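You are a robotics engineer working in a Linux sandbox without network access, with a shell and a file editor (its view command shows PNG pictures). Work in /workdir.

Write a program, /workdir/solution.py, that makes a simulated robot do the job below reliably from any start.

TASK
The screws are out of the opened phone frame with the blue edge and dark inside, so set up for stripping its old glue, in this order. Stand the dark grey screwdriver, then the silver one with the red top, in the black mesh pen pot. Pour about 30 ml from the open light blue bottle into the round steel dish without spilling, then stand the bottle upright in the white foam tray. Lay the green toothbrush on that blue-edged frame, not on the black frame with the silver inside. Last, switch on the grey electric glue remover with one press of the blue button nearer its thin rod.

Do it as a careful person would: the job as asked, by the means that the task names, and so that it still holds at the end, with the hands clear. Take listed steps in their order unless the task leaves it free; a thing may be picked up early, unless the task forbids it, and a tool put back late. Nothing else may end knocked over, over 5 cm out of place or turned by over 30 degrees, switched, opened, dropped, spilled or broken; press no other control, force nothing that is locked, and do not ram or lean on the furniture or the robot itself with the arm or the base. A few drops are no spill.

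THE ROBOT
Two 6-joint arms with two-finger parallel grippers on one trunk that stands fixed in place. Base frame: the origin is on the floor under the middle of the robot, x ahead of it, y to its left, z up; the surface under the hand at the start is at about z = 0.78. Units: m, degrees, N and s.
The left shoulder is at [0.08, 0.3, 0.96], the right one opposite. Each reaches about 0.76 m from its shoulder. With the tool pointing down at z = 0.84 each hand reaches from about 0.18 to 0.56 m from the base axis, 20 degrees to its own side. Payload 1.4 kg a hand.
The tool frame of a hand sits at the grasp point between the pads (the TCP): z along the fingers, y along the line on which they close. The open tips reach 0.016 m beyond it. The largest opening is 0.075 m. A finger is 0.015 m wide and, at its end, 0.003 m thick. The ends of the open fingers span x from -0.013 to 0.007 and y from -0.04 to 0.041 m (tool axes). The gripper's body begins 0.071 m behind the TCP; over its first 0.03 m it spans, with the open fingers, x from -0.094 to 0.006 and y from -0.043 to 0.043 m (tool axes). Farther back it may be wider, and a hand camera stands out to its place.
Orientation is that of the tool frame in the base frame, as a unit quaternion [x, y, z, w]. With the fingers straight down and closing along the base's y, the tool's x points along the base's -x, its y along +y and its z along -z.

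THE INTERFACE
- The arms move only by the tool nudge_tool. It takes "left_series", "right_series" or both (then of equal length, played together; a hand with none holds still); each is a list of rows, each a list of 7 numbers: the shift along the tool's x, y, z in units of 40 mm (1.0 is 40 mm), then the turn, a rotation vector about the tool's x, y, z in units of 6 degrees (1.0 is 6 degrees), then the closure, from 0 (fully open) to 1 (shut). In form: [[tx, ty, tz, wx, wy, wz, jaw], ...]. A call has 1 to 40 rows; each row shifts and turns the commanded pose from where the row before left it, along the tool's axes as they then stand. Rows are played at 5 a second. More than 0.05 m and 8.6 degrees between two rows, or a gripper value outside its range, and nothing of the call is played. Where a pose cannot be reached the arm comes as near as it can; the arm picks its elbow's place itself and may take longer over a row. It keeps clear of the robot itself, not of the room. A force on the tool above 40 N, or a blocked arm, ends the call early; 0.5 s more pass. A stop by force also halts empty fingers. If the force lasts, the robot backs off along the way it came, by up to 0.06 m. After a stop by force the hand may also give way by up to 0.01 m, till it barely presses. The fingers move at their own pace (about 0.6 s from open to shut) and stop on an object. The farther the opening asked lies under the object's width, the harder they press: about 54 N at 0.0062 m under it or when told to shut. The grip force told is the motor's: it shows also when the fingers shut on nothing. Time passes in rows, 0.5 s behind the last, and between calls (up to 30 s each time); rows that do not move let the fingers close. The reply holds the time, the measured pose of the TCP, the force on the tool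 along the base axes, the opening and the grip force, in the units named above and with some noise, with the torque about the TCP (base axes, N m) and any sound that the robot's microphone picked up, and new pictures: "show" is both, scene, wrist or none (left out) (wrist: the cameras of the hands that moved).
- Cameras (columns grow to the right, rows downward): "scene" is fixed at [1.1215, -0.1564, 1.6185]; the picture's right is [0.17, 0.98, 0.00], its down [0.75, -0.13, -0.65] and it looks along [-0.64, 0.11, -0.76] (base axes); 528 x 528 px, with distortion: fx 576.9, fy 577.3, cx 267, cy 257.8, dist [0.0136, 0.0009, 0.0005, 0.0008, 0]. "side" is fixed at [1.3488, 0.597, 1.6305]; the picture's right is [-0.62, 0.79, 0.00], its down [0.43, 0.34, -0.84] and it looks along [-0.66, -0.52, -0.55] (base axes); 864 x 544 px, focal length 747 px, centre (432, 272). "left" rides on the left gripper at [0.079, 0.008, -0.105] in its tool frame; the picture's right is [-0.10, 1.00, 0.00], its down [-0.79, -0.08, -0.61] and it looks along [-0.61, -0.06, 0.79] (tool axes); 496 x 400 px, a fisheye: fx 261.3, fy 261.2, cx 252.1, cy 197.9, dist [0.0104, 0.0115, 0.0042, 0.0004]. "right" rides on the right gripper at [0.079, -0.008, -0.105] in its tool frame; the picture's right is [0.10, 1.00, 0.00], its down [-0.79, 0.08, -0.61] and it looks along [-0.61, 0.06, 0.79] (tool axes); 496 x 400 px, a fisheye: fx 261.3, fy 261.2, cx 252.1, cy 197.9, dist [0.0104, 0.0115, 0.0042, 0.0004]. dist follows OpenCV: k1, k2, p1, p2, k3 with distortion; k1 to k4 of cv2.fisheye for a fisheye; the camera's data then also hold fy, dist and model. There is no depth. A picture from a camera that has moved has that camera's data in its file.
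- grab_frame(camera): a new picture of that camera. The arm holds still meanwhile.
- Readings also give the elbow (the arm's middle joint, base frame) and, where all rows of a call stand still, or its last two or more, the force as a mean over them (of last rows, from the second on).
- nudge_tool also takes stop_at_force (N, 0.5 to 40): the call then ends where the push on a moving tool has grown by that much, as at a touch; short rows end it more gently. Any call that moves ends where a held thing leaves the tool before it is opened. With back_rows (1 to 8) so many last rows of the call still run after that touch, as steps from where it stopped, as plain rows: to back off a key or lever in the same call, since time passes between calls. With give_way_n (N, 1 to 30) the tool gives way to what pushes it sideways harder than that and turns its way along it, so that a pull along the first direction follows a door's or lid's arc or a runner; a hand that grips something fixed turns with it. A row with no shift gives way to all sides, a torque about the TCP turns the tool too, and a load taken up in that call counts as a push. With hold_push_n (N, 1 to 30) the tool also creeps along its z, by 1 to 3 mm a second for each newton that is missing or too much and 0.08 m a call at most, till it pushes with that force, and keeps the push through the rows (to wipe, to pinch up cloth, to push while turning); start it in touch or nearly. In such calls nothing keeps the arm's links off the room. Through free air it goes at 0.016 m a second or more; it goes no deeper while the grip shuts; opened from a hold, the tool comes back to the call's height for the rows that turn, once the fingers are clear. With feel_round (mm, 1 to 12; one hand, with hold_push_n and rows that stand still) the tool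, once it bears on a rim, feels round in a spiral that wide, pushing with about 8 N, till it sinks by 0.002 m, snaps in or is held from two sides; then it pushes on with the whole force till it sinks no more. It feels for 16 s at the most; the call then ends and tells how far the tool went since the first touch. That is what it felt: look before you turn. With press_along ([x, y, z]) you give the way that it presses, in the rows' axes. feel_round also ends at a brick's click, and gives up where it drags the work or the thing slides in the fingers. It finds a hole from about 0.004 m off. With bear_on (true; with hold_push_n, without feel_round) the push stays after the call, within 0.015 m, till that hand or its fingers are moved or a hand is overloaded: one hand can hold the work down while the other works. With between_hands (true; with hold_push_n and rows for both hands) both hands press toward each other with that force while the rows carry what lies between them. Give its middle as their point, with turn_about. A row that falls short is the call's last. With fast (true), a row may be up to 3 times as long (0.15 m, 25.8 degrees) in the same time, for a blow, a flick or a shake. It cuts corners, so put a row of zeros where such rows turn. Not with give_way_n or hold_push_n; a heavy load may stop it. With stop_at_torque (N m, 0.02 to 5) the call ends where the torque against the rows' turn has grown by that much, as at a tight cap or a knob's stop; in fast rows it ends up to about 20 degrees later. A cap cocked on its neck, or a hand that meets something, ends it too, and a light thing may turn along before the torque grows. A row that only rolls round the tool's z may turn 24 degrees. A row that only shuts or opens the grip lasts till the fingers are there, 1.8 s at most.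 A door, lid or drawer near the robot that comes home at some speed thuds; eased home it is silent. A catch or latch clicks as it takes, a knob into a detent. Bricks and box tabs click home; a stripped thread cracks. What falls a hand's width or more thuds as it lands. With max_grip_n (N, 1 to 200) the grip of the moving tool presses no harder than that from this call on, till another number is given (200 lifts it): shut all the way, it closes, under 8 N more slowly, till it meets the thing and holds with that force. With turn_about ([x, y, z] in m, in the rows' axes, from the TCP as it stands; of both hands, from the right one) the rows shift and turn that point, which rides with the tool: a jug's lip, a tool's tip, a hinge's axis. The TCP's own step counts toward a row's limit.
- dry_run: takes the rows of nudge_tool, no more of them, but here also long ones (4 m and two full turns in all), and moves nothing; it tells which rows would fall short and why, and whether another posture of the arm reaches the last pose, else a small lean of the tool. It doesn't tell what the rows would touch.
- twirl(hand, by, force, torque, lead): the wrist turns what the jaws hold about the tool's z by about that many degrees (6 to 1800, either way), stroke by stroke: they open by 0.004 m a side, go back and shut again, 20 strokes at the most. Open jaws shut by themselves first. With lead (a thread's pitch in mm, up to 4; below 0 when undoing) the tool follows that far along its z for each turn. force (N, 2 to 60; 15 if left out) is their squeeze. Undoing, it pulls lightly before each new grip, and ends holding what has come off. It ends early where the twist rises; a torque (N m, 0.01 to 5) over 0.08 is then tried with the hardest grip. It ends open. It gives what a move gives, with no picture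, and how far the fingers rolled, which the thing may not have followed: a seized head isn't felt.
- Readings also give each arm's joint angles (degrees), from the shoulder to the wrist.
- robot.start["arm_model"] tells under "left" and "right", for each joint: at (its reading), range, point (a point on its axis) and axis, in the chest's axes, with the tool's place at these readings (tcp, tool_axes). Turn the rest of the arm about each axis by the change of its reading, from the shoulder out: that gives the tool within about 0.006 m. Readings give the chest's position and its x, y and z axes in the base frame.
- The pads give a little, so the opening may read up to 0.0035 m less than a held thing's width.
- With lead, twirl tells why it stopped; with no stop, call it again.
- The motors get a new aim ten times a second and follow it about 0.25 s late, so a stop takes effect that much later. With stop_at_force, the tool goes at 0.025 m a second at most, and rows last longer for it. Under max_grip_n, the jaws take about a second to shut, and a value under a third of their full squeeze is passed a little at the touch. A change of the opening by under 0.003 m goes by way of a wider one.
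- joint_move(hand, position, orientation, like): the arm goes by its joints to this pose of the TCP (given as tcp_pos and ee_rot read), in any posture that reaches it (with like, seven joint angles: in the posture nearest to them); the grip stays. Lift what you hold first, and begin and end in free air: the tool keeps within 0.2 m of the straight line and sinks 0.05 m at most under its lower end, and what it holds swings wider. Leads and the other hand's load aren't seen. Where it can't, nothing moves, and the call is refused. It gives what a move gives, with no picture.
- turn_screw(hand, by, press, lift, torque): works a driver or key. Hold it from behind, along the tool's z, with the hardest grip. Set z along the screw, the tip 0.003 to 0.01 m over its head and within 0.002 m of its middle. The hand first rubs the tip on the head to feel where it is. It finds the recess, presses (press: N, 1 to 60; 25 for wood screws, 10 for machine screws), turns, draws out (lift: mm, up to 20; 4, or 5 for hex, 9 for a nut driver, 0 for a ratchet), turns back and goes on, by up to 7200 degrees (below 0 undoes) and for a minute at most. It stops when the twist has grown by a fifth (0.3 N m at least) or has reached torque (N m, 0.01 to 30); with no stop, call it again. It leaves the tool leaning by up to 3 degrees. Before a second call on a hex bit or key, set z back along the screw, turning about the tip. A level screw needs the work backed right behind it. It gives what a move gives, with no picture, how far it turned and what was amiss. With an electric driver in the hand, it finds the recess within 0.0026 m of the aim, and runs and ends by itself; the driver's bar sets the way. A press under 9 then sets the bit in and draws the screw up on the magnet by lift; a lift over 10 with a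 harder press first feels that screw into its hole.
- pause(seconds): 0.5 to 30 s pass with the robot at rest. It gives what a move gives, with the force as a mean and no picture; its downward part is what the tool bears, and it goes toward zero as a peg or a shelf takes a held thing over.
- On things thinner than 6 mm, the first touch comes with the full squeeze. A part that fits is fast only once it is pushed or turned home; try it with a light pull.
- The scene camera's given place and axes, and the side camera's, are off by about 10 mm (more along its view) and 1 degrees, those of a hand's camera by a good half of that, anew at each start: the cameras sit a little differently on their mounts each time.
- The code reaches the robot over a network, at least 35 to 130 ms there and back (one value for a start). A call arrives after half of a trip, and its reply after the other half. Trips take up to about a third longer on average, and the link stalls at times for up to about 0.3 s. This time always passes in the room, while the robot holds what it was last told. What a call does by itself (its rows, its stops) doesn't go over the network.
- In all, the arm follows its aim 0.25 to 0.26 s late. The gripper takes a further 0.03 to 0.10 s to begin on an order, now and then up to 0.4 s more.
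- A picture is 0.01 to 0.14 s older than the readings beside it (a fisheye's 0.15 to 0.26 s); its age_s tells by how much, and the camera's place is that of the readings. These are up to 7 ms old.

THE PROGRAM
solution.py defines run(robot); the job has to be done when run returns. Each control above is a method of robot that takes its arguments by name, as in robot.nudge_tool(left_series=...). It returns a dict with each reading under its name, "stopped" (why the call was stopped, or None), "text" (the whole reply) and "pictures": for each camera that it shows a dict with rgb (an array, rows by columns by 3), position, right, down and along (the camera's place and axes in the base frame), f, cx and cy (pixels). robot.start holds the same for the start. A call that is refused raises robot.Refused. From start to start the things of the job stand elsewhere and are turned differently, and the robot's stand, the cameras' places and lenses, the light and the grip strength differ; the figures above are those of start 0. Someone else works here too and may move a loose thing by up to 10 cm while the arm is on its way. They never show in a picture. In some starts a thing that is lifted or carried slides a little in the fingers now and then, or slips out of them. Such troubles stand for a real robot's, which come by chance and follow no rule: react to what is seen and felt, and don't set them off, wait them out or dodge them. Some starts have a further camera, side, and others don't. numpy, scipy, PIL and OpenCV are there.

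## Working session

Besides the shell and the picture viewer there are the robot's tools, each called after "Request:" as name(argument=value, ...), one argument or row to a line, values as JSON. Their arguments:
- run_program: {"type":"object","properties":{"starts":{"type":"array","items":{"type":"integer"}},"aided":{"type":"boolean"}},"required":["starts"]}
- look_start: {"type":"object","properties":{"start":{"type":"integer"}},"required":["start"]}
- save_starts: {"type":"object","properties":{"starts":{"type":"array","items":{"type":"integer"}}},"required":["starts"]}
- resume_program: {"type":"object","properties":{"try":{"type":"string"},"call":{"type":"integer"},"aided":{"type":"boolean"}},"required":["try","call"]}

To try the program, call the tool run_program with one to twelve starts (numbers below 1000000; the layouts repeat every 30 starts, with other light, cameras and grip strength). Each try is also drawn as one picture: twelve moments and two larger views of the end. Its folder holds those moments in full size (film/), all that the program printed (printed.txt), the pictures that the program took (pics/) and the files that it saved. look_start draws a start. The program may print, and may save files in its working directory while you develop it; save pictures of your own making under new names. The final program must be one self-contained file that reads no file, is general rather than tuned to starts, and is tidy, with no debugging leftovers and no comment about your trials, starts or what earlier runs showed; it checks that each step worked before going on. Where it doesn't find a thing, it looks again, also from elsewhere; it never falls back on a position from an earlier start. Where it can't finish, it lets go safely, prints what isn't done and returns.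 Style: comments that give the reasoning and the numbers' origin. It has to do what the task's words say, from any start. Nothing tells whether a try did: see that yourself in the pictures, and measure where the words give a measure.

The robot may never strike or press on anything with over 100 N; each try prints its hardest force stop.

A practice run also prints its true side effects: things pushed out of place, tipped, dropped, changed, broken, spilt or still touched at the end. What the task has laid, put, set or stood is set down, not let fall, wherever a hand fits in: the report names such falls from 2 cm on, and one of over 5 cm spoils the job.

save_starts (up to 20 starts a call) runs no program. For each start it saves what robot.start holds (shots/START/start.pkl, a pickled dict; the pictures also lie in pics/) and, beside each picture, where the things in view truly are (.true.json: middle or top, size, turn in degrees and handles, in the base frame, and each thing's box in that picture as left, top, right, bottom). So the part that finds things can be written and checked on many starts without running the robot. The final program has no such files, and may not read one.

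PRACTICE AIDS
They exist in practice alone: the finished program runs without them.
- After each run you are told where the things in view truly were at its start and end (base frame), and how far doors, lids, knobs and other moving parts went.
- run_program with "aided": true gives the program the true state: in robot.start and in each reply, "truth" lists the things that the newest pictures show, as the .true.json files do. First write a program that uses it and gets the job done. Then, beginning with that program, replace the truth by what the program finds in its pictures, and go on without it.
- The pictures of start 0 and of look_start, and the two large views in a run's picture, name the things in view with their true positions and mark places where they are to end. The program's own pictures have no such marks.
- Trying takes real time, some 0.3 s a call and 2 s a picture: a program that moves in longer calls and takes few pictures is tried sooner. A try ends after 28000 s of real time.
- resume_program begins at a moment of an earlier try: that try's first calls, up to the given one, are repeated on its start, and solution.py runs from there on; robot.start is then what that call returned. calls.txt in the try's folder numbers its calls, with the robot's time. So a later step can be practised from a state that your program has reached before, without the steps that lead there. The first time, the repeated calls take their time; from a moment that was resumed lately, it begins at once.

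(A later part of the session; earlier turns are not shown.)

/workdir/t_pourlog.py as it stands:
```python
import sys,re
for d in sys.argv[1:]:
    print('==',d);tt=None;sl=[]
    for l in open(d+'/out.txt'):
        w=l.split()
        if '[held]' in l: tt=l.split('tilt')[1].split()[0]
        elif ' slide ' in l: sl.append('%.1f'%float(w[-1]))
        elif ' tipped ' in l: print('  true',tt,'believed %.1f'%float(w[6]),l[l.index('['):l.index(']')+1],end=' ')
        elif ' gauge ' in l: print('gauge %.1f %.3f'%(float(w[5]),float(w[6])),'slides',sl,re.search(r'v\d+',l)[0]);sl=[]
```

Request:
run_program(
  starts=[108,109,111,112,114,115,116,118],
  aided=true,
)

```text
start 108: the program ran to its end; ended at 586 s after 302 calls; force stops 0; side effects: none; picture: runs/034_start108/film.png
truly, at the start (base frame, m): grey precision screwdriver middle [0.395, 0.214, 0.787], turned 125.0 degrees; pen pot middle [0.474, 0.057, 0.829], turned 0.0 degrees; silver precision screwdriver middle [0.486, 0.312, 0.786], turned -148.0 degrees; alcohol bottle middle [0.616, -0.224, 0.841], turned -178.0 degrees; steel screw dish middle [0.64, -0.12, 0.792], turned -90.0 degrees; foam screen tray top [0.72, -0.27, 0.784], turned -90.0 degrees; cleaning toothbrush middle [0.528, 0.218, 0.786], turned -56.0 degrees; blue phone frame middle [0.448, -0.08, 0.786], turned -123.0 degrees; glue remover power button middle [0.454, -0.171, 0.807], slid to -0.0 (shut 0.0, open 0.002); black phone frame middle [0.433, -0.344, 0.784], turned -90.0 degrees; glue remover speed button middle [0.413, -0.173, 0.807], slid to -0.0 (shut 0.0, open 0.002); contact cleaner can middle [0.446, -0.447, 0.896], turned 154.0 degrees; electric glue remover middle [0.421, -0.173,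 0.794], turned 3.0 degrees; peeled screen film middle [0.511, -0.263, 0.78], its own corners [[0.436, -0.217, 0.78], [0.428, -0.283, 0.78], [0.588, -0.315, 0.78], [0.591, -0.243, 0.781]], 100% lying open; grey screwdriver swivel top middle [0.429, 0.165, 0.789], turned to -0.0 degrees (shut 0.0, open 360.0); screen glue tube middle [0.517, 0.366, 0.79], turned -138.0 degrees
truly, at the end (base frame, m): grey precision screwdriver middle [0.485, 0.058, 0.833], turned 176.0 degrees; pen pot middle [0.475, 0.057, 0.829], turned 0.0 degrees; silver precision screwdriver middle [0.469, 0.054, 0.837], turned 112.0 degrees; alcohol bottle middle [0.716, -0.249, 0.845], turned 160.0 degrees; steel screw dish middle [0.64, -0.12, 0.792], turned -90.0 degrees; foam screen tray top [0.72, -0.27, 0.784], turned -90.0 degrees; cleaning toothbrush middle [0.446, -0.081, 0.795], turned -29.0 degrees; blue phone frame middle [0.448, -0.08, 0.786], turned -123.0 degrees; glue remover power button middle [0.454, -0.171, 0.807], slid to -0.0 (shut 0.0, open 0.002); contact cleaner spray button middle [0.446, -0.447, 1.021], slid to -0.0 (shut 0.0, open 0.002); contact cleaner can middle [0.446, -0.447, 0.896], turned 154.0 degrees; glue remover speed button middle [0.413, -0.173, 0.807], slid to -0.0 (shut 0.0, open 0.002); black phone frame middle [0.433, -0.344, 0.784], turned -90.0 degrees; electric glue remover middle [0.421, -0.172, 0.794], turned 3.0 degrees; peeled screen film middle [0.511, -0.263, 0.78], its own corners [[0.436, -0.217, 0.78], [0.428, -0.283, 0.78], [0.588, -0.315, 0.78], [0.591, -0.243, 0.781]], 100% lying open; phone middle [0.445, 0.46, 0.784], turned -82.0 degrees
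truly, parts that move: glue remover power button slides from 0 (shut) to 2 (open) mm: -0 at the start, -0 to 1.5 on the way, -0 at the end; glue remover speed button slides from 0 (shut) to 2 (open) mm: -0 at the start, -0 to -0 on the way, -0 at the end; grey screwdriver swivel top turns from 0 (shut) to 360 (open) degrees: -0 at the start, -0 to 3.8 on the way, 3.8 at the end; glue remover rod turns from 0 (shut) to 360 (open) degrees: 0 at the start, 0 to 26548.2 on the way, 26548.2 at the end; contact cleaner spray button slides from 0 (shut) to 2 (open) mm: -0 at the start, -0 to -0 on the way, -0 at the end; screen heater dial turns from 0 (shut) to 180 (open) degrees: 0 at the start, 0 to 0 on the way, 0 at the end; silver screwdriver swivel top turns from 0 (shut) to 360 (open) degrees: -0 at the start, -3.9 to -0 on the way, -3.2 at the end; tweezers spring leg turns from 0 (shut) to 3 (open) degrees: -0 at the start, -0 to -0 on the way, -0 at the end
The dish holds about 28 ml.
Done: get to know the bench
Done: find the things
Done: stand the dark grey screwdriver in the pen pot
Done: stand the silver screwdriver in the pen pot
Done: pour 30 ml into the steel dish
Done: stand the bottle in the foam tray
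Done: lay the toothbrush on the blue-edged frame
Done: switch on the glue remover

start 109: the program ran to its end; ended at 762 s after 397 calls; force stops 0; side effects: none; picture: runs/034_start109/film.png
truly, at the start (base frame, m): grey precision screwdriver middle [0.389, 0.153, 0.787], turned 16.0 degrees; pen pot middle [0.412, 0.072, 0.829], turned 5.0 degrees; silver precision screwdriver middle [0.486, 0.312, 0.786], turned -148.0 degrees; alcohol bottle middle [0.633, -0.207, 0.841], turned -107.0 degrees; steel screw dish middle [0.64, -0.12, 0.792], turned -90.0 degrees; foam screen tray top [0.72, -0.27, 0.784], turned -90.0 degrees; cleaning toothbrush middle [0.528, 0.218, 0.786], turned -56.0 degrees; blue phone frame middle [0.448, -0.08, 0.786], turned -123.0 degrees; glue remover power button middle [0.454, -0.171, 0.807], slid to -0.0 (shut 0.0, open 0.002); black phone frame middle [0.433, -0.344, 0.784], turned -90.0 degrees; glue remover speed button middle [0.413, -0.173, 0.807], slid to -0.0 (shut 0.0, open 0.002); contact cleaner can middle [0.446, -0.447, 0.896], turned 154.0 degrees; peeled screen film middle [0.511, -0.263, 0.78], its own corners [[0.436, -0.217, 0.78], [0.428, -0.283, 0.78], [0.588, -0.315, 0.78], [0.591, -0.243, 0.781]], 100% lying open; electric glue remover middle [0.421, -0.173, 0.794], turned 3.0 degrees; screen glue tube middle [0.517, 0.366, 0.79], turned -138.0 degrees; silver screwdriver swivel top middle [0.544, 0.347, 0.789], turned to -0.0 degrees (shut 0.0, open 360.0)
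truly, at the end (base frame, m): grey precision screwdriver middle [0.425, 0.055, 0.829], turned 97.0 degrees; pen pot middle [0.43, 0.049, 0.829], turned 5.0 degrees; silver precision screwdriver middle [0.438, 0.049, 0.837], turned 99.0 degrees; alcohol bottle middle [0.719, -0.253, 0.845], turned -55.0 degrees; steel screw dish middle [0.64, -0.12, 0.792], turned -90.0 degrees; foam screen tray top [0.72, -0.27, 0.784], turned -90.0 degrees; cleaning toothbrush middle [0.45, -0.082, 0.795], turned -28.0 degrees; blue phone frame middle [0.448, -0.08, 0.786], turned -123.0 degrees; glue remover power button middle [0.454, -0.171, 0.807], slid to -0.0 (shut 0.0, open 0.002); contact cleaner spray button middle [0.446, -0.447, 1.021], slid to -0.0 (shut 0.0, open 0.002); contact cleaner can middle [0.446, -0.447, 0.896], turned 154.0 degrees; glue remover speed button middle [0.413, -0.173, 0.807], slid to -0.0 (shut 0.0, open 0.002); black phone frame middle [0.433, -0.344, 0.784], turned -90.0 degrees; electric glue remover middle [0.421, -0.173, 0.794], turned 3.0 degrees; grey screwdriver swivel top middle [0.429, 0.023, 0.879], turned to -5.2 degrees (shut 0.0, open 360.0); silver screwdriver swivel top middle [0.445, 0.011, 0.894], turned to -45.5 degrees (shut 0.0, open 360.0)
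truly, parts that move: glue remover power button slides from 0 (shut) to 2 (open) mm: -0 at the start, -0 to 1.5 on the way, -0 at the end; glue remover speed button slides from 0 (shut) to 2 (open) mm: -0 at the start, -0 to -0 on the way, -0 at the end; silver screwdriver swivel top turns from 0 (shut) to 360 (open) degrees: -0 at the start, -45.5 to -0 on the way, -45.5 at the end; glue remover rod turns from 0 (shut) to 360 (open) degrees: 0 at the start, 0 to 25444.8 on the way, 25444.8 at the end; contact cleaner spray button slides from 0 (shut) to 2 (open) mm: -0 at the start, -0 to -0 on the way, -0 at the end; grey screwdriver swivel top turns from 0 (shut) to 360 (open) degrees: -0 at the start, -5.7 to -0 on the way, -5.2 at the end; tweezers spring leg turns from 0 (shut) to 3 (open) degrees: -0 at the start, -0 to -0 on the way, -0 at the end; screen heater dial turns from 0 (shut) to 180 (open) degrees: 0 at the start, 0 to 0 on the way, 0 at the end
Could not stand the silver screwdriver in the pen pot: the left arm did not finish its move (held back).
The dish holds about 29 ml.
Done: get to know the bench
Done: find the things
Done: stand the dark grey screwdriver in the pen pot
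Done: stand the silver screwdriver in the pen pot
Done: pour 30 ml into the steel dish
Done: stand the bottle in the foam tray
Done: lay the toothbrush on the blue-edged frame
Done: switch on the glue remover

start 111: the program ran to its end; ended at 721 s after 384 calls; force stops 0; side effects: none; picture: runs/034_start111/film.png
truly, at the start (base frame, m): grey precision screwdriver middle [0.345, 0.264, 0.787], turned 125.0 degrees; pen pot middle [0.396, 0.121, 0.829], turned -78.0 degrees; silver precision screwdriver middle [0.436, 0.362, 0.786], turned -148.0 degrees; alcohol bottle middle [0.587, -0.215, 0.841], turned 106.0 degrees; steel screw dish middle [0.59, -0.07, 0.792], turned -90.0 degrees; foam screen tray top [0.67, -0.22, 0.784], turned -90.0 degrees; cleaning toothbrush middle [0.478, 0.268, 0.786], turned -56.0 degrees; blue phone frame middle [0.398, -0.03, 0.786], turned -123.0 degrees; glue remover power button middle [0.404, -0.121, 0.807], slid to -0.0 (shut 0.0, open 0.002); alcohol bottle cap middle [0.53, -0.27, 0.788], turned -90.0 degrees; grey screwdriver swivel top middle [0.379, 0.215, 0.789], turned to -0.0 degrees (shut 0.0, open 360.0); peeled screen film middle [0.461, -0.213, 0.78], its own corners [[0.386, -0.167, 0.78], [0.378, -0.233, 0.78], [0.538, -0.265, 0.78], [0.541, -0.193, 0.781]], 100% lying open; opening pick middle [0.593, -0.269, 0.78], turned 60.0 degrees; opening pick middle [0.602, -0.309, 0.78], turned -70.0 degrees; contact cleaner can middle [0.396, -0.397, 0.896], turned 154.0 degrees; black phone frame middle [0.383, -0.294, 0.784], turned -90.0 degrees
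truly, at the end (base frame, m): grey precision screwdriver middle [0.393, 0.126, 0.829], turned 128.0 degrees; pen pot middle [0.396, 0.12, 0.829], turned -78.0 degrees; silver precision screwdriver middle [0.408, 0.128, 0.838], turned 130.0 degrees; alcohol bottle middle [0.667, -0.216, 0.845], turned 60.0 degrees; steel screw dish middle [0.59, -0.07, 0.792], turned -90.0 degrees; foam screen tray top [0.67, -0.22, 0.784], turned -90.0 degrees; cleaning toothbrush middle [0.396, -0.029, 0.795], turned -35.0 degrees; blue phone frame middle [0.398, -0.03, 0.786], turned -123.0 degrees; glue remover power button middle [0.404, -0.121, 0.807], slid to -0.0 (shut 0.0, open 0.002); contact cleaner spray button middle [0.396, -0.397, 1.021], slid to -0.0 (shut 0.0, open 0.002); contact cleaner can middle [0.396, -0.397, 0.896], turned 154.0 degrees; silver screwdriver swivel top middle [0.432, 0.1, 0.896], turned to -4.2 degrees (shut 0.0, open 360.0); grey screwdriver swivel top middle [0.413, 0.1, 0.879], turned to -3.9 degrees (shut 0.0, open 360.0); black phone frame middle [0.383, -0.294, 0.784], turned -90.0 degrees; glue remover speed button middle [0.363, -0.123, 0.807], slid to -0.0 (shut 0.0, open 0.002); electric glue remover middle [0.371, -0.123, 0.794], turned 3.0 degrees
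truly, parts that move: glue remover power button slides from 0 (shut) to 2 (open) mm: -0 at the start, -0 to 1.5 on the way, -0 at the end; grey screwdriver swivel top turns from 0 (shut) to 360 (open) degrees: -0 at the start, -4.6 to -0 on the way, -3.9 at the end; glue remover speed button slides from 0 (shut) to 2 (open) mm: -0 at the start, -0 to -0 on the way, -0 at the end; contact cleaner spray button slides from 0 (shut) to 2 (open) mm: -0 at the start, -0 to -0 on the way, -0 at the end; glue remover rod turns from 0 (shut) to 360 (open) degrees: 0 at the start, 0 to 24248.6 on the way, 24248.6 at the end; silver screwdriver swivel top turns from 0 (shut) to 360 (open) degrees: -0 at the start, -4.3 to -0 on the way, -4.2 at the end; screen heater dial turns from 0 (shut) to 180 (open) degrees: 0 at the start, 0 to 0 on the way, 0 at the end; tweezers spring leg turns from 0 (shut) to 3 (open) degrees: -0 at the start, -0 to -0 on the way, -0 at the end
The dish holds about 32 ml.
Done: get to know the bench
Done: find the things
Done: stand the dark grey screwdriver in the pen pot
Done: stand the silver screwdriver in the pen pot
Done: pour 30 ml into the steel dish
Done: stand the bottle in the foam tray
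Done: lay the toothbrush on the blue-edged frame
Done: switch on the glue remover

start 112: the program ran to its end; ended at 907 s after 442 calls; force stops 0; side effects: none; picture: runs/034_start112/film.png
truly, at the start (base frame, m): grey precision screwdriver middle [0.395, 0.214, 0.787], turned 125.0 degrees; pen pot middle [0.407, 0.106, 0.829], turned -88.0 degrees; silver precision screwdriver middle [0.486, 0.312, 0.786], turned -148.0 degrees; alcohol bottle middle [0.621, -0.259, 0.841], turned -56.0 degrees; steel screw dish middle [0.64, -0.12, 0.792], turned -90.0 degrees; foam screen tray top [0.72, -0.27, 0.784], turned -90.0 degrees; cleaning toothbrush middle [0.528, 0.218, 0.786], turned -56.0 degrees; blue phone frame middle [0.448, -0.08, 0.786], turned -123.0 degrees; glue remover power button middle [0.454, -0.171, 0.807], slid to -0.0 (shut 0.0, open 0.002); black phone frame middle [0.433, -0.344, 0.784], turned -90.0 degrees; glue remover speed button middle [0.413, -0.173, 0.807], slid to -0.0 (shut 0.0, open 0.002); contact cleaner can middle [0.446, -0.447, 0.896], turned 154.0 degrees; electric glue remover middle [0.421, -0.173, 0.794], turned 3.0 degrees; peeled screen film middle [0.511, -0.263, 0.78], its own corners [[0.436, -0.217, 0.78], [0.428, -0.283, 0.78], [0.588, -0.315, 0.78], [0.591, -0.243, 0.781]], 100% lying open; screen glue tube middle [0.517, 0.366, 0.79], turned -138.0 degrees; grey screwdriver swivel top middle [0.429, 0.165, 0.789], turned to -0.0 degrees (shut 0.0, open 360.0)
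truly, at the end (base frame, m): grey precision screwdriver middle [0.405, 0.111, 0.829], turned 116.0 degrees; pen pot middle [0.408, 0.105, 0.829], turned -87.0 degrees; silver precision screwdriver middle [0.427, 0.108, 0.84], turned 104.0 degrees; alcohol bottle middle [0.721, -0.243, 0.845], turned -34.0 degrees; steel screw dish middle [0.64, -0.12, 0.792], turned -90.0 degrees; foam screen tray top [0.72, -0.27, 0.784], turned -90.0 degrees; cleaning toothbrush middle [0.449, -0.079, 0.795], turned -29.0 degrees; blue phone frame middle [0.448, -0.08, 0.786], turned -123.0 degrees; glue remover power button middle [0.454, -0.171, 0.807], slid to -0.0 (shut 0.0, open 0.002); contact cleaner spray button middle [0.446, -0.447, 1.021], slid to -0.0 (shut 0.0, open 0.002); contact cleaner can middle [0.446, -0.447, 0.896], turned 154.0 degrees; silver screwdriver swivel top middle [0.436, 0.075, 0.9], turned to -4.6 degrees (shut 0.0, open 360.0); grey screwdriver swivel top middle [0.419, 0.082, 0.879], turned to -7.0 degrees (shut 0.0, open 360.0); glue remover speed button middle [0.413, -0.173, 0.807], slid to -0.0 (shut 0.0, open 0.002); black phone frame middle [0.433, -0.344, 0.784], turned -90.0 degrees; electric glue remover middle [0.421, -0.172, 0.794], turned 3.0 degrees
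truly, parts that move: glue remover power button slides from 0 (shut) to 2 (open) mm: -0 at the start, -0 to 1.5 on the way, -0 at the end; glue remover speed button slides from 0 (shut) to 2 (open) mm: -0 at the start, -0 to -0 on the way, -0 at the end; grey screwdriver swivel top turns from 0 (shut) to 360 (open) degrees: -0 at the start, -7 to -0 on the way, -7 at the end; glue remover rod turns from 0 (shut) to 360 (open) degrees: 0 at the start, 0 to 25766.2 on the way, 25766.2 at the end; contact cleaner spray button slides from 0 (shut) to 2 (open) mm: -0 at the start, -0 to -0 on the way, -0 at the end; screen heater dial turns from 0 (shut) to 180 (open) degrees: 0 at the start, 0 to 0 on the way, 0 at the end; silver screwdriver swivel top turns from 0 (shut) to 360 (open) degrees: -0 at the start, -4.6 to -0 on the way, -4.6 at the end; tweezers spring leg turns from 0 (shut) to 3 (open) degrees: -0 at the start, -0 to -0 on the way, -0 at the end
The dish holds about 37 ml.
Could not lay the toothbrush on the blue-edged frame: the left arm did not finish its move (stopped in row 7 (left hand): the held thing left the tool; the commanded pose is now the measured one).
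Done: get to know the bench
Done: find the things
Done: stand the dark grey screwdriver in the pen pot
Done: stand the silver screwdriver in the pen pot
Done: pour 30 ml into the steel dish
Done: stand the bottle in the foam tray
Done: lay the toothbrush on the blue-edged frame
Done: switch on the glue remover

start 114: the program ran to its end; ended at 808 s after 451 calls; force stops 0; side effects: none; picture: runs/034_start114/film.png
truly, at the start (base frame, m): grey precision screwdriver middle [0.395, 0.214, 0.787], turned 125.0 degrees; pen pot middle [0.503, 0.071, 0.829], turned 3.0 degrees; silver precision screwdriver middle [0.486, 0.312, 0.786], turned -148.0 degrees; alcohol bottle middle [0.629, -0.277, 0.841], turned -28.0 degrees; steel screw dish middle [0.64, -0.12, 0.792], turned -90.0 degrees; foam screen tray top [0.72, -0.27, 0.784], turned -90.0 degrees; cleaning toothbrush middle [0.528, 0.218, 0.786], turned -56.0 degrees; blue phone frame middle [0.448, -0.08, 0.786], turned -123.0 degrees; glue remover power button middle [0.454, -0.171, 0.807], slid to -0.0 (shut 0.0, open 0.002); black phone frame middle [0.433, -0.344, 0.784], turned -90.0 degrees; glue remover speed button middle [0.413, -0.173, 0.807], slid to -0.0 (shut 0.0, open 0.002); contact cleaner can middle [0.446, -0.447, 0.896], turned 154.0 degrees; electric glue remover middle [0.421, -0.173, 0.794], turned 3.0 degrees; peeled screen film middle [0.511, -0.263, 0.78], its own corners [[0.436, -0.217, 0.78], [0.428, -0.283, 0.78], [0.588, -0.315, 0.78], [0.591, -0.243, 0.781]], 100% lying open; grey screwdriver swivel top middle [0.429, 0.165, 0.789], turned to -0.0 degrees (shut 0.0, open 360.0); screen glue tube middle [0.517, 0.366, 0.79], turned -138.0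 degrees
truly, at the end (base frame, m): grey precision screwdriver middle [0.489, 0.076, 0.829], turned 127.0 degrees; pen pot middle [0.498, 0.075, 0.829], turned -8.0 degrees; silver precision screwdriver middle [0.509, 0.078, 0.838], turned 117.0 degrees; alcohol bottle middle [0.719, -0.243, 0.845], turned 2.0 degrees; steel screw dish middle [0.64, -0.12, 0.792], turned -90.0 degrees; foam screen tray top [0.72, -0.27, 0.784], turned -90.0 degrees; cleaning toothbrush middle [0.448, -0.081, 0.795], turned -33.0 degrees; blue phone frame middle [0.448, -0.08, 0.786], turned -123.0 degrees; glue remover power button middle [0.454, -0.171, 0.807], slid to -0.0 (shut 0.0, open 0.002); contact cleaner spray button middle [0.446, -0.447, 1.021], slid to -0.0 (shut 0.0, open 0.002); contact cleaner can middle [0.446, -0.447, 0.896], turned 154.0 degrees; glue remover speed button middle [0.413, -0.173, 0.807], slid to -0.0 (shut 0.0, open 0.002); black phone frame middle [0.433, -0.344, 0.784], turned -90.0 degrees; electric glue remover middle [0.421, -0.172, 0.794], turned 3.0 degrees; phone middle [0.445, 0.46, 0.784], turned -82.0 degrees; peeled screen film middle [0.511, -0.263, 0.78], its own corners [[0.436, -0.217, 0.78], [0.428, -0.283, 0.78], [0.588, -0.315, 0.78], [0.591, -0.243, 0.781]], 100% lying open
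truly, parts that move: glue remover power button slides from 0 (shut) to 2 (open) mm: -0 at the start, -0 to 1 on the way, -0 at the end; glue remover speed button slides from 0 (shut) to 2 (open) mm: -0 at the start, -0 to -0 on the way, -0 at the end; grey screwdriver swivel top turns from 0 (shut) to 360 (open) degrees: -0 at the start, -7.6 to 102.2 on the way, 97.3 at the end; glue remover rod turns from 0 (shut) to 360 (open) degrees: 0 at the start, 0 to 31640 on the way, 31640 at the end; contact cleaner spray button slides from 0 (shut) to 2 (open) mm: -0 at the start, -0 to -0 on the way, -0 at the end; tweezers spring leg turns from 0 (shut) to 3 (open) degrees: -0 at the start, -0 to -0 on the way, -0 at the end; screen heater dial turns from 0 (shut) to 180 (open) degrees: 0 at the start, 0 to 0 on the way, 0 at the end; silver screwdriver swivel top turns from 0 (shut) to 360 (open) degrees: -0 at the start, -4.1 to 9 on the way, 6.8 at the end
Could not stand the dark grey screwdriver in the pen pot: the fingers did not close on the dark grey screwdriver.
Could not stand the silver screwdriver in the pen pot: the left arm did not finish its move (held back).
The dish holds about 28 ml.
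Done: get to know the bench
Done: find the things
Done: stand the dark grey screwdriver in the pen pot
Done: stand the silver screwdriver in the pen pot
Done: pour 30 ml into the steel dish
Done: stand the bottle in the foam tray
Done: lay the toothbrush on the blue-edged frame
Done: switch on the glue remover

start 115: the program ran to its end; ended at 610 s after 308 calls; force stops 0; side effects: none; picture: runs/034_start115/film.png
truly, at the start (base frame, m): grey precision screwdriver middle [0.395, 0.214, 0.787], turned 125.0 degrees; pen pot middle [0.48, 0.07, 0.829], turned -90.0 degrees; silver precision screwdriver middle [0.486, 0.312, 0.786], turned -148.0 degrees; alcohol bottle middle [0.626, -0.204, 0.841], turned 171.0 degrees; steel screw dish middle [0.64, -0.12, 0.792], turned -90.0 degrees; foam screen tray top [0.72, -0.27, 0.784], turned -90.0 degrees; cleaning toothbrush middle [0.528, 0.218, 0.786], turned -56.0 degrees; blue phone frame middle [0.448, -0.08, 0.786], turned -123.0 degrees; glue remover power button middle [0.454, -0.171, 0.807], slid to -0.0 (shut 0.0, open 0.002); black phone frame middle [0.433, -0.344, 0.784], turned -90.0 degrees; glue remover speed button middle [0.413, -0.173, 0.807], slid to -0.0 (shut 0.0, open 0.002); contact cleaner can middle [0.446, -0.447, 0.896], turned 154.0 degrees; electric glue remover middle [0.421, -0.173, 0.794], turned 3.0 degrees; peeled screen film middle [0.511, -0.263, 0.78], its own corners [[0.436, -0.217, 0.78], [0.428, -0.283, 0.78], [0.588, -0.315, 0.78], [0.591, -0.243, 0.781]], 100% lying open; screen glue tube middle [0.517, 0.366, 0.79], turned -138.0 degrees; grey screwdriver swivel top middle [0.429, 0.165, 0.789], turned to -0.0 degrees (shut 0.0, open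 360.0)
truly, at the end (base frame, m): grey precision screwdriver middle [0.472, 0.065, 0.829], turned 164.0 degrees; pen pot middle [0.48, 0.07, 0.829], turned -90.0 degrees; silver precision screwdriver middle [0.483, 0.076, 0.837], turned 162.0 degrees; alcohol bottle middle [0.719, -0.297, 0.845], turned 142.0 degrees; steel screw dish middle [0.64, -0.12, 0.792], turned -90.0 degrees; foam screen tray top [0.72, -0.27, 0.784], turned -90.0 degrees; cleaning toothbrush middle [0.445, -0.08, 0.795], turned -28.0 degrees; blue phone frame middle [0.448, -0.08, 0.786], turned -123.0 degrees; glue remover power button middle [0.454, -0.171, 0.807], slid to -0.0 (shut 0.0, open 0.002); contact cleaner spray button middle [0.446, -0.447, 1.021], slid to -0.0 (shut 0.0, open 0.002); contact cleaner can middle [0.446, -0.447, 0.896], turned 154.0 degrees; glue remover speed button middle [0.413, -0.173, 0.807], slid to -0.0 (shut 0.0, open 0.002); black phone frame middle [0.433, -0.344, 0.784], turned -90.0 degrees; electric glue remover middle [0.421, -0.172, 0.794], turned 3.0 degrees; phone middle [0.445, 0.46, 0.784], turned -82.0 degrees; silver screwdriver swivel top middle [0.521, 0.065, 0.893], turned to -3.8 degrees (shut 0.0, open 360.0)
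truly, parts that move: glue remover power button slides from 0 (shut) to 2 (open) mm: -0 at the start, -0 to 1.4 on the way, -0 at the end; glue remover speed button slides from 0 (shut) to 2 (open) mm: -0 at the start, -0 to -0 on the way, -0 at the end; grey screwdriver swivel top turns from 0 (shut) to 360 (open) degrees: -0 at the start, -3.9 to 0.8 on the way, -3.9 at the end; glue remover rod turns from 0 (shut) to 360 (open) degrees: 0 at the start, 0 to 29301.2 on the way, 29301.2 at the end; contact cleaner spray button slides from 0 (shut) to 2 (open) mm: -0 at the start, -0 to -0 on the way, -0 at the end; screen heater dial turns from 0 (shut) to 180 (open) degrees: 0 at the start, 0 to 0 on the way, 0 at the end; silver screwdriver swivel top turns from 0 (shut) to 360 (open) degrees: -0 at the start, -4 to -0 on the way, -3.8 at the end; tweezers spring leg turns from 0 (shut) to 3 (open) degrees: -0 at the start, -0 to -0 on the way, -0 at the end
The dish holds about 31 ml.
Done: get to know the bench
Done: find the things
Done: stand the dark grey screwdriver in the pen pot
Done: stand the silver screwdriver in the pen pot
Done: pour 30 ml into the steel dish
Done: stand the bottle in the foam tray
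Done: lay the toothbrush on the blue-edged frame
Done: switch on the glue remover

start 116: the program ran to its end; ended at 810 s after 408 calls; force stops 0; side effects: none; picture: runs/034_start116/film.png
truly, at the start (base frame, m): grey precision screwdriver middle [0.395, 0.214, 0.787], turned 125.0 degrees; pen pot middle [0.48, 0.07, 0.829], turned -90.0 degrees; silver precision screwdriver middle [0.486, 0.312, 0.786], turned -148.0 degrees; alcohol bottle middle [0.627, -0.224, 0.841], turned 123.0 degrees; steel screw dish middle [0.64, -0.12, 0.792], turned -90.0 degrees; foam screen tray top [0.72, -0.27, 0.784], turned -90.0 degrees; cleaning toothbrush middle [0.528, 0.218, 0.786], turned -56.0 degrees; blue phone frame middle [0.448, -0.08, 0.786], turned -123.0 degrees; glue remover power button middle [0.454, -0.171, 0.807], slid to -0.0 (shut 0.0, open 0.002); black phone frame middle [0.433, -0.344, 0.784], turned -90.0 degrees; contact cleaner can middle [0.446, -0.447, 0.896], turned 154.0 degrees; glue remover speed button middle [0.413, -0.173, 0.807], slid to -0.0 (shut 0.0, open 0.002); electric glue remover middle [0.421, -0.173, 0.794], turned 3.0 degrees; peeled screen film middle [0.511, -0.263, 0.78], its own corners [[0.436, -0.217, 0.78], [0.428, -0.283, 0.78], [0.588, -0.315, 0.78], [0.591, -0.243, 0.781]], 100% lying open; screen glue tube middle [0.517, 0.366, 0.79], turned -138.0 degrees; grey screwdriver swivel top middle [0.429, 0.165, 0.789], turned to -0.0 degrees (shut 0.0, open 360.0)
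truly, at the end (base frame, m): grey precision screwdriver middle [0.482, 0.077, 0.829], turned 114.0 degrees; pen pot middle [0.48, 0.07, 0.829], turned -90.0 degrees; silver precision screwdriver middle [0.469, 0.061, 0.838], turned 123.0 degrees; alcohol bottle middle [0.725, -0.294, 0.845], turned 135.0 degrees; steel screw dish middle [0.64, -0.12, 0.792], turned -90.0 degrees; foam screen tray top [0.72, -0.27, 0.784], turned -90.0 degrees; cleaning toothbrush middle [0.456, -0.087, 0.795], turned -29.0 degrees; blue phone frame middle [0.448, -0.08, 0.786], turned -123.0 degrees; glue remover power button middle [0.454, -0.171, 0.807], slid to -0.0 (shut 0.0, open 0.002); contact cleaner spray button middle [0.446, -0.447, 1.021], slid to -0.0 (shut 0.0, open 0.002); contact cleaner can middle [0.446, -0.447, 0.896], turned 154.0 degrees; glue remover speed button middle [0.413, -0.173, 0.807], slid to -0.0 (shut 0.0, open 0.002); black phone frame middle [0.433, -0.344, 0.784], turned -90.0 degrees; electric glue remover middle [0.421, -0.172, 0.794], turned 3.0 degrees; silver screwdriver swivel top middle [0.489, 0.03, 0.896], turned to -0.6 degrees (shut 0.0, open 360.0); grey screwdriver swivel top middle [0.495, 0.048, 0.879], turned to 3.9 degrees (shut 0.0, open 360.0)
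truly, parts that move: glue remover power button slides from 0 (shut) to 2 (open) mm: -0 at the start, -0 to 1.5 on the way, -0 at the end; glue remover speed button slides from 0 (shut) to 2 (open) mm: -0 at the start, -0 to -0 on the way, -0 at the end; grey screwdriver swivel top turns from 0 (shut) to 360 (open) degrees: -0 at the start, -0 to 3.9 on the way, 3.9 at the end; contact cleaner spray button slides from 0 (shut) to 2 (open) mm: -0 at the start, -0 to -0 on the way, -0 at the end; glue remover rod turns from 0 (shut) to 360 (open) degrees: 0 at the start, 0 to 27044.5 on the way, 27044.5 at the end; tweezers spring leg turns from 0 (shut) to 3 (open) degrees: -0 at the start, -0 to -0 on the way, -0 at the end; screen heater dial turns from 0 (shut) to 180 (open) degrees: 0 at the start, 0 to 0 on the way, 0 at the end; silver screwdriver swivel top turns from 0 (shut) to 360 (open) degrees: -0 at the start, -1.2 to -0 on the way, -0.6 at the end
The dish holds about 26 ml.
Done: get to know the bench
Done: find the things
Done: stand the dark grey screwdriver in the pen pot
Done: stand the silver screwdriver in the pen pot
Done: pour 30 ml into the steel dish
Done: stand the bottle in the foam tray
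Done: lay the toothbrush on the blue-edged frame
Done: switch on the glue remover

start 118: the program ran to its end; ended at 713 s after 347 calls; force stops 0; side effects: none; picture: runs/034_start118/film.png
truly, at the start (base frame, m): grey precision screwdriver middle [0.395, 0.264, 0.787], turned 125.0 degrees; pen pot middle [0.387, 0.143, 0.829], turned 97.0 degrees; silver precision screwdriver middle [0.486, 0.362, 0.786], turned -148.0 degrees; alcohol bottle middle [0.62, -0.172, 0.841], turned -133.0 degrees; steel screw dish middle [0.64, -0.07, 0.792], turned -90.0 degrees; foam screen tray top [0.72, -0.22, 0.784], turned -90.0 degrees; cleaning toothbrush middle [0.528, 0.268, 0.786], turned -56.0 degrees; blue phone frame middle [0.448, -0.03, 0.786], turned -123.0 degrees; glue remover power button middle [0.454, -0.121, 0.807], slid to -0.0 (shut 0.0, open 0.002); grey screwdriver swivel top middle [0.429, 0.215, 0.789], turned to -0.0 degrees (shut 0.0, open 360.0); black phone frame middle [0.433, -0.294, 0.784], turned -90.0 degrees; contact cleaner can middle [0.446, -0.397, 0.896], turned 154.0 degrees; screen glue tube middle [0.517, 0.416, 0.79], turned -138.0 degrees; silver screwdriver swivel top middle [0.544, 0.397, 0.789], turned to -0.0 degrees (shut 0.0, open 360.0); vibration motor middle [0.575, 0.274, 0.782], turned -90.0 degrees; contact cleaner spray button middle [0.446, -0.397, 1.021], slid to -0.0 (shut 0.0, open 0.002)
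truly, at the end (base frame, m): grey precision screwdriver middle [0.382, 0.141, 0.829], turned -169.0 degrees; pen pot middle [0.388, 0.143, 0.829], turned 98.0 degrees; silver precision screwdriver middle [0.393, 0.129, 0.838], turned -170.0 degrees; alcohol bottle middle [0.717, -0.246, 0.845], turned -124.0 degrees; steel screw dish middle [0.64, -0.07, 0.792], turned -90.0 degrees; foam screen tray top [0.72, -0.22, 0.784], turned -90.0 degrees; cleaning toothbrush middle [0.447, -0.032, 0.795], turned -27.0 degrees; blue phone frame middle [0.448, -0.03, 0.786], turned -123.0 degrees; glue remover power button middle [0.454, -0.121, 0.807], slid to -0.0 (shut 0.0, open 0.002); contact cleaner spray button middle [0.446, -0.397, 1.021], slid to -0.0 (shut 0.0, open 0.002); contact cleaner can middle [0.446, -0.397, 0.896], turned 154.0 degrees; grey screwdriver swivel top middle [0.414, 0.147, 0.879], turned to -1.9 degrees (shut 0.0, open 360.0); silver screwdriver swivel top middle [0.429, 0.136, 0.896], turned to -5.2 degrees (shut 0.0, open 360.0); black phone frame middle [0.433, -0.294, 0.784], turned -90.0 degrees; glue remover speed button middle [0.413, -0.123, 0.807], slid to -0.0 (shut 0.0, open 0.002); electric glue remover middle [0.421, -0.122, 0.794], turned 3.0 degrees
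truly, parts that move: glue remover power button slides from 0 (shut) to 2 (open) mm: -0 at the start, -0 to 1.5 on the way, -0 at the end; grey screwdriver swivel top turns from 0 (shut) to 360 (open) degrees: -0 at the start, -3.5 to 2.6 on the way, -1.9 at the end; silver screwdriver swivel top turns from 0 (shut) to 360 (open) degrees: -0 at the start, -5.5 to -0 on the way, -5.2 at the end; contact cleaner spray button slides from 0 (shut) to 2 (open) mm: -0 at the start, -0 to -0 on the way, -0 at the end; glue remover speed button slides from 0 (shut) to 2 (open) mm: -0 at the start, -0 to -0 on the way, -0 at the end; screen heater dial turns from 0 (shut) to 180 (open) degrees: 0 at the start, 0 to 0 on the way, 0 at the end; screen heater switch turns from -9 (shut) to 9 (open) degrees: -9 at the start, -9 to -9 on the way, -9 at the end; glue remover rod turns from 0 (shut) to 360 (open) degrees: 0 at the start, 0 to 28554.9 on the way, 28554.9 at the end
The dish holds about 29 ml.
Done: get to know the bench
Done: find the things
Done: stand the dark grey screwdriver in the pen pot
Done: stand the silver screwdriver in the pen pot
Done: pour 30 ml into the steel dish
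Done: stand the bottle in the foam tray
Done: lay the toothbrush on the blue-edged frame
Done: switch on the glue remover
```

```bash
cd /workdir; python3 t_pourlog.py runs/034_start112 runs/034_start116 | cut -c1-150; for s in 109 114; do echo == $s; grep -n -B12 -A4 "SETBACK" runs/034_start$s/out.txt | cut -c1-170; done
```

```text
== runs/034_start112
gauge 0.0 1.000 slides ['-0.4', '2.5'] v071
  true 83 believed 82.8 [ 0.004 -0.009  0.085] gauge 6.2 0.999 slides ['0.9', '1.3'] v079
  true 87 believed 86.5 [ 0.004 -0.009  0.078] gauge 10.8 0.977 slides ['0.2', '1.6'] v087
  true 90 believed 89.8 [ 0.004 -0.008  0.078] gauge 25.7 0.990 slides ['0.6', '-2.4'] v095
  true 87 believed 90.8 [ 0.004 -0.01   0.077] gauge 25.3 0.988 slides ['-3.8', '-1.8'] v103
  true 88 believed 90.3 [ 0.006 -0.009  0.078] gauge 25.7 0.988 slides ['-2.2', '-0.4', '0.4'] v112
  true 89 believed 92.0 [ 0.005 -0.008  0.079] gauge 25.3 0.987 slides ['-1.4', '-4.6'] v120
  true 93 believed 94.9 [ 0.004 -0.008  0.079] gauge 37.2 0.964 slides ['5.9', '-0.6', '0.9'] v129
== runs/034_start116
gauge 0.0 1.000 slides ['-0.5', '-1.8'] v056
  true 84 believed 83.0 [ 0.002 -0.012  0.095] gauge 0.3 1.000 slides ['-0.6', '-2.2'] v064
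  true 86 believed 86.3 [ 0.003 -0.01   0.096] gauge 10.4 0.989 slides ['-0.7', '-1.7'] v072
  true 90 believed 90.0 [ 0.005 -0.009  0.097] gauge 26.2 0.986 slides ['0.0', '-1.7'] v080
  true 88 believed 90.7 [ 0.004 -0.009  0.098] gauge 26.2 0.984 slides ['-3.6', '-1.1'] v088
  true 87 believed 86.3 [ 0.005 -0.01   0.097] gauge 25.7 0.985 slides ['-6.7', '0.3', '3.3'] v097
  true 85 believed 87.8 [ 0.004 -0.01   0.093] gauge 25.3 0.987 slides ['0.6', '-1.2'] v105
  true 86 believed 89.4 [ 0.006 -0.009  0.098] gauge 26.2 0.986 slides ['-3.1', '-1.7'] v113
  true 88 believed 90.8 [ 0.005 -0.008  0.098] gauge 25.7 0.986 slides ['-2.8', '-2.1'] v121
  true 88 believed 90.6 [ 0.005 -0.009  0.098] gauge 26.2 0.984 slides ['-2.7', '-0.2'] v129
== 109
47-   [held] 117 err [12. -5.  1.] tilt 41 38.6 w 0.0085
48- 117   91  563 locate pen pot 0.9144 (394.1 72.6 780.0 |0) <v040 right> <v041 right>
49-   [held] 119 err [ 7.  1. -0.] tilt 79 78.5 w 0.0085
50-   [held] 121 err [ 7.  0. -0.] tilt 78 78.3 w 0.0085
51- 121   92  576 hold silver screwdriver 0.0085 <v042 left> (-25.7 0.0 7.3 |-0)
52- 123   92  579 swing -4.0000 0.5933 0.0000 <v043 left> <v044 scene> <v045 side>
53-   [truth] grey precision screwdriver [0.414, 0.058, 0.834] -> [0.439, 0.026, 0.838] 115.0 56 call 124
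54-   [truth] pen pot [0.412, 0.072, 0.829] -> [0.434, 0.039, 0.836] 7.0 12 call 124
55-   [held] 124 err [1. 1. 2.] tilt 84 71.9 w 0.0085
56-   [truth] grey precision screwdriver [0.439, 0.026, 0.838] -> [0.428, 0.056, 0.829] 103.0 58 call 125
57-   [truth] pen pot [0.434, 0.039, 0.836] -> [0.43, 0.05, 0.829] 5.0 0 call 125
58-   [held] 125 err [ 6.  1. -0.] tilt 84 71.3 w 0.0085
59: 125   92  584 SETBACK the left arm did not finish its move (held back) 
60-   [held] 126 err [12. -4.  1.] tilt 40 38.5 w 0.0085
61- 128   93  595 way silver screwdriver left 1.8861 [901.058]
62-   [held] 129 err [9. 0. 0.] tilt 12 2.7 w 0.0085
63- 131   93  606 near pen pot 0.2577 0.5769 0.0041
== 114
1-   [tie] (3.7 -3.3 0.0 |1) [[1.0, 1.0], [-1.0, -1.0], [-0.0, 0.0], [1.0, 0.0], [-0.0, 0.0], [-0.0, -0.0]]
2-== checkpoint 2 call 36 rss 428
3-  40   60  323 locate pen pot 0.8766 (506.0 74.8 780.0 |0) <v001 left> <v002 left>
4-  44   63  339 locate dark grey screwdriver 0.8669 (396.7 216.3 786.8 |126) <v003 left> <v004 left>
5-  45   69  352 plan dark grey screwdriver left 0.5186 [0.521 0.286 0.992 0.086 0.376 3.142 0.025 0.   ]
6-  45   69  352 plan dark grey screwdriver right -11.0000 [ 0.942  0.302  0.339 -2.219  0.249 -2.032  0.014  0.   ]
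7-  48   70  366 near pen pot 0.2251 0.7433 0.0007
8-  49   70  369 hover dark grey screwdriver 0.9355 (398.2 212.2 786.8 |126) 0.0044 <v005 left>
9-   [truth] grey precision screwdriver [0.395, 0.214, 0.787] -> [0.406, 0.138, 0.787] 139.0 74 call 50
10-  57   70  379 down dark grey screwdriver 0.0006 (427.7 169.9 798.0 |126)
11-  59   70  383 shut dark grey screwdriver 0.0000 <v006 left>
12:  59   70  383 SETBACK the fingers did not close on the dark grey screwdriver 
13-  66   73  409 locate pen pot 0.8978 (506.1 75.4 780.0 |0) <v007 left> <v008 left>
14-  70   77  430 locate dark grey screwdriver 0.9164 (409.7 139.1 786.8 |139) <v009 left> <v010 left>
15-  72   80  439 moved? dark grey screwdriver 0.9017 (410.0 139.1 786.8 |140)
16-  76   83  455 locate dark grey screwdriver 0.8711 (408.7 138.6 786.8 |140) <v011 left> <v012 left>
--
71- 173  130  734 way silver screwdriver left 0.4683 [-1.157  0.202 -3.078  0.025  0.013]
72-   [held] 174 err [ 2. -4. 10.] tilt 90 78.6 w 0.0086
73-   [held] 176 err [ 1. -3.  9.] tilt 90 78.4 w 0.0086
74- 176  130  759 hold silver screwdriver 0.0086 <v054 left> (-28.7 0.0 6.9 |-0)
75- 178  131  763 swing -24.0000 0.5382 0.0277 <v055 left> <v056 scene> <v057 side>
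76- 180  131  766 there? pen pot 0.7457 0.0018 <v058 left> <v059 scene> <v060 side>
77-   [truth] grey precision screwdriver [0.498, 0.074, 0.829] -> [0.517, 0.077, 0.84] 157.0 100 call 181
78-   [truth] pen pot [0.503, 0.071, 0.829] -> [0.52, 0.07, 0.838] 3.0 17 call 181
79-   [held] 181 err [-4. -4. 13.] tilt 101 76.6 w 0.0086
80-   [truth] grey precision screwdriver [0.517, 0.077, 0.84] -> [0.491, 0.078, 0.829] 136.0 72 call 182
81-   [truth] pen pot [0.52, 0.07, 0.838] -> [0.498, 0.075, 0.829] -7.0 0 call 182
82-   [held] 182 err [-2. -4. 12.] tilt 101 76.2 w 0.0086
83: 182  131  773 SETBACK the left arm did not finish its move (held back) 
84-   [held] 183 err [ 6. -2. 12.] tilt 49 34.6 w 0.0086
85- 185  132  784 way silver screwdriver left 2.0950 [851.848]
86-   [held] 186 err [ 2. -2. 13.] tilt 16 2.0 w 0.0086
87- 188  132  798 near pen pot 0.2803 0.7353 0.0065
```

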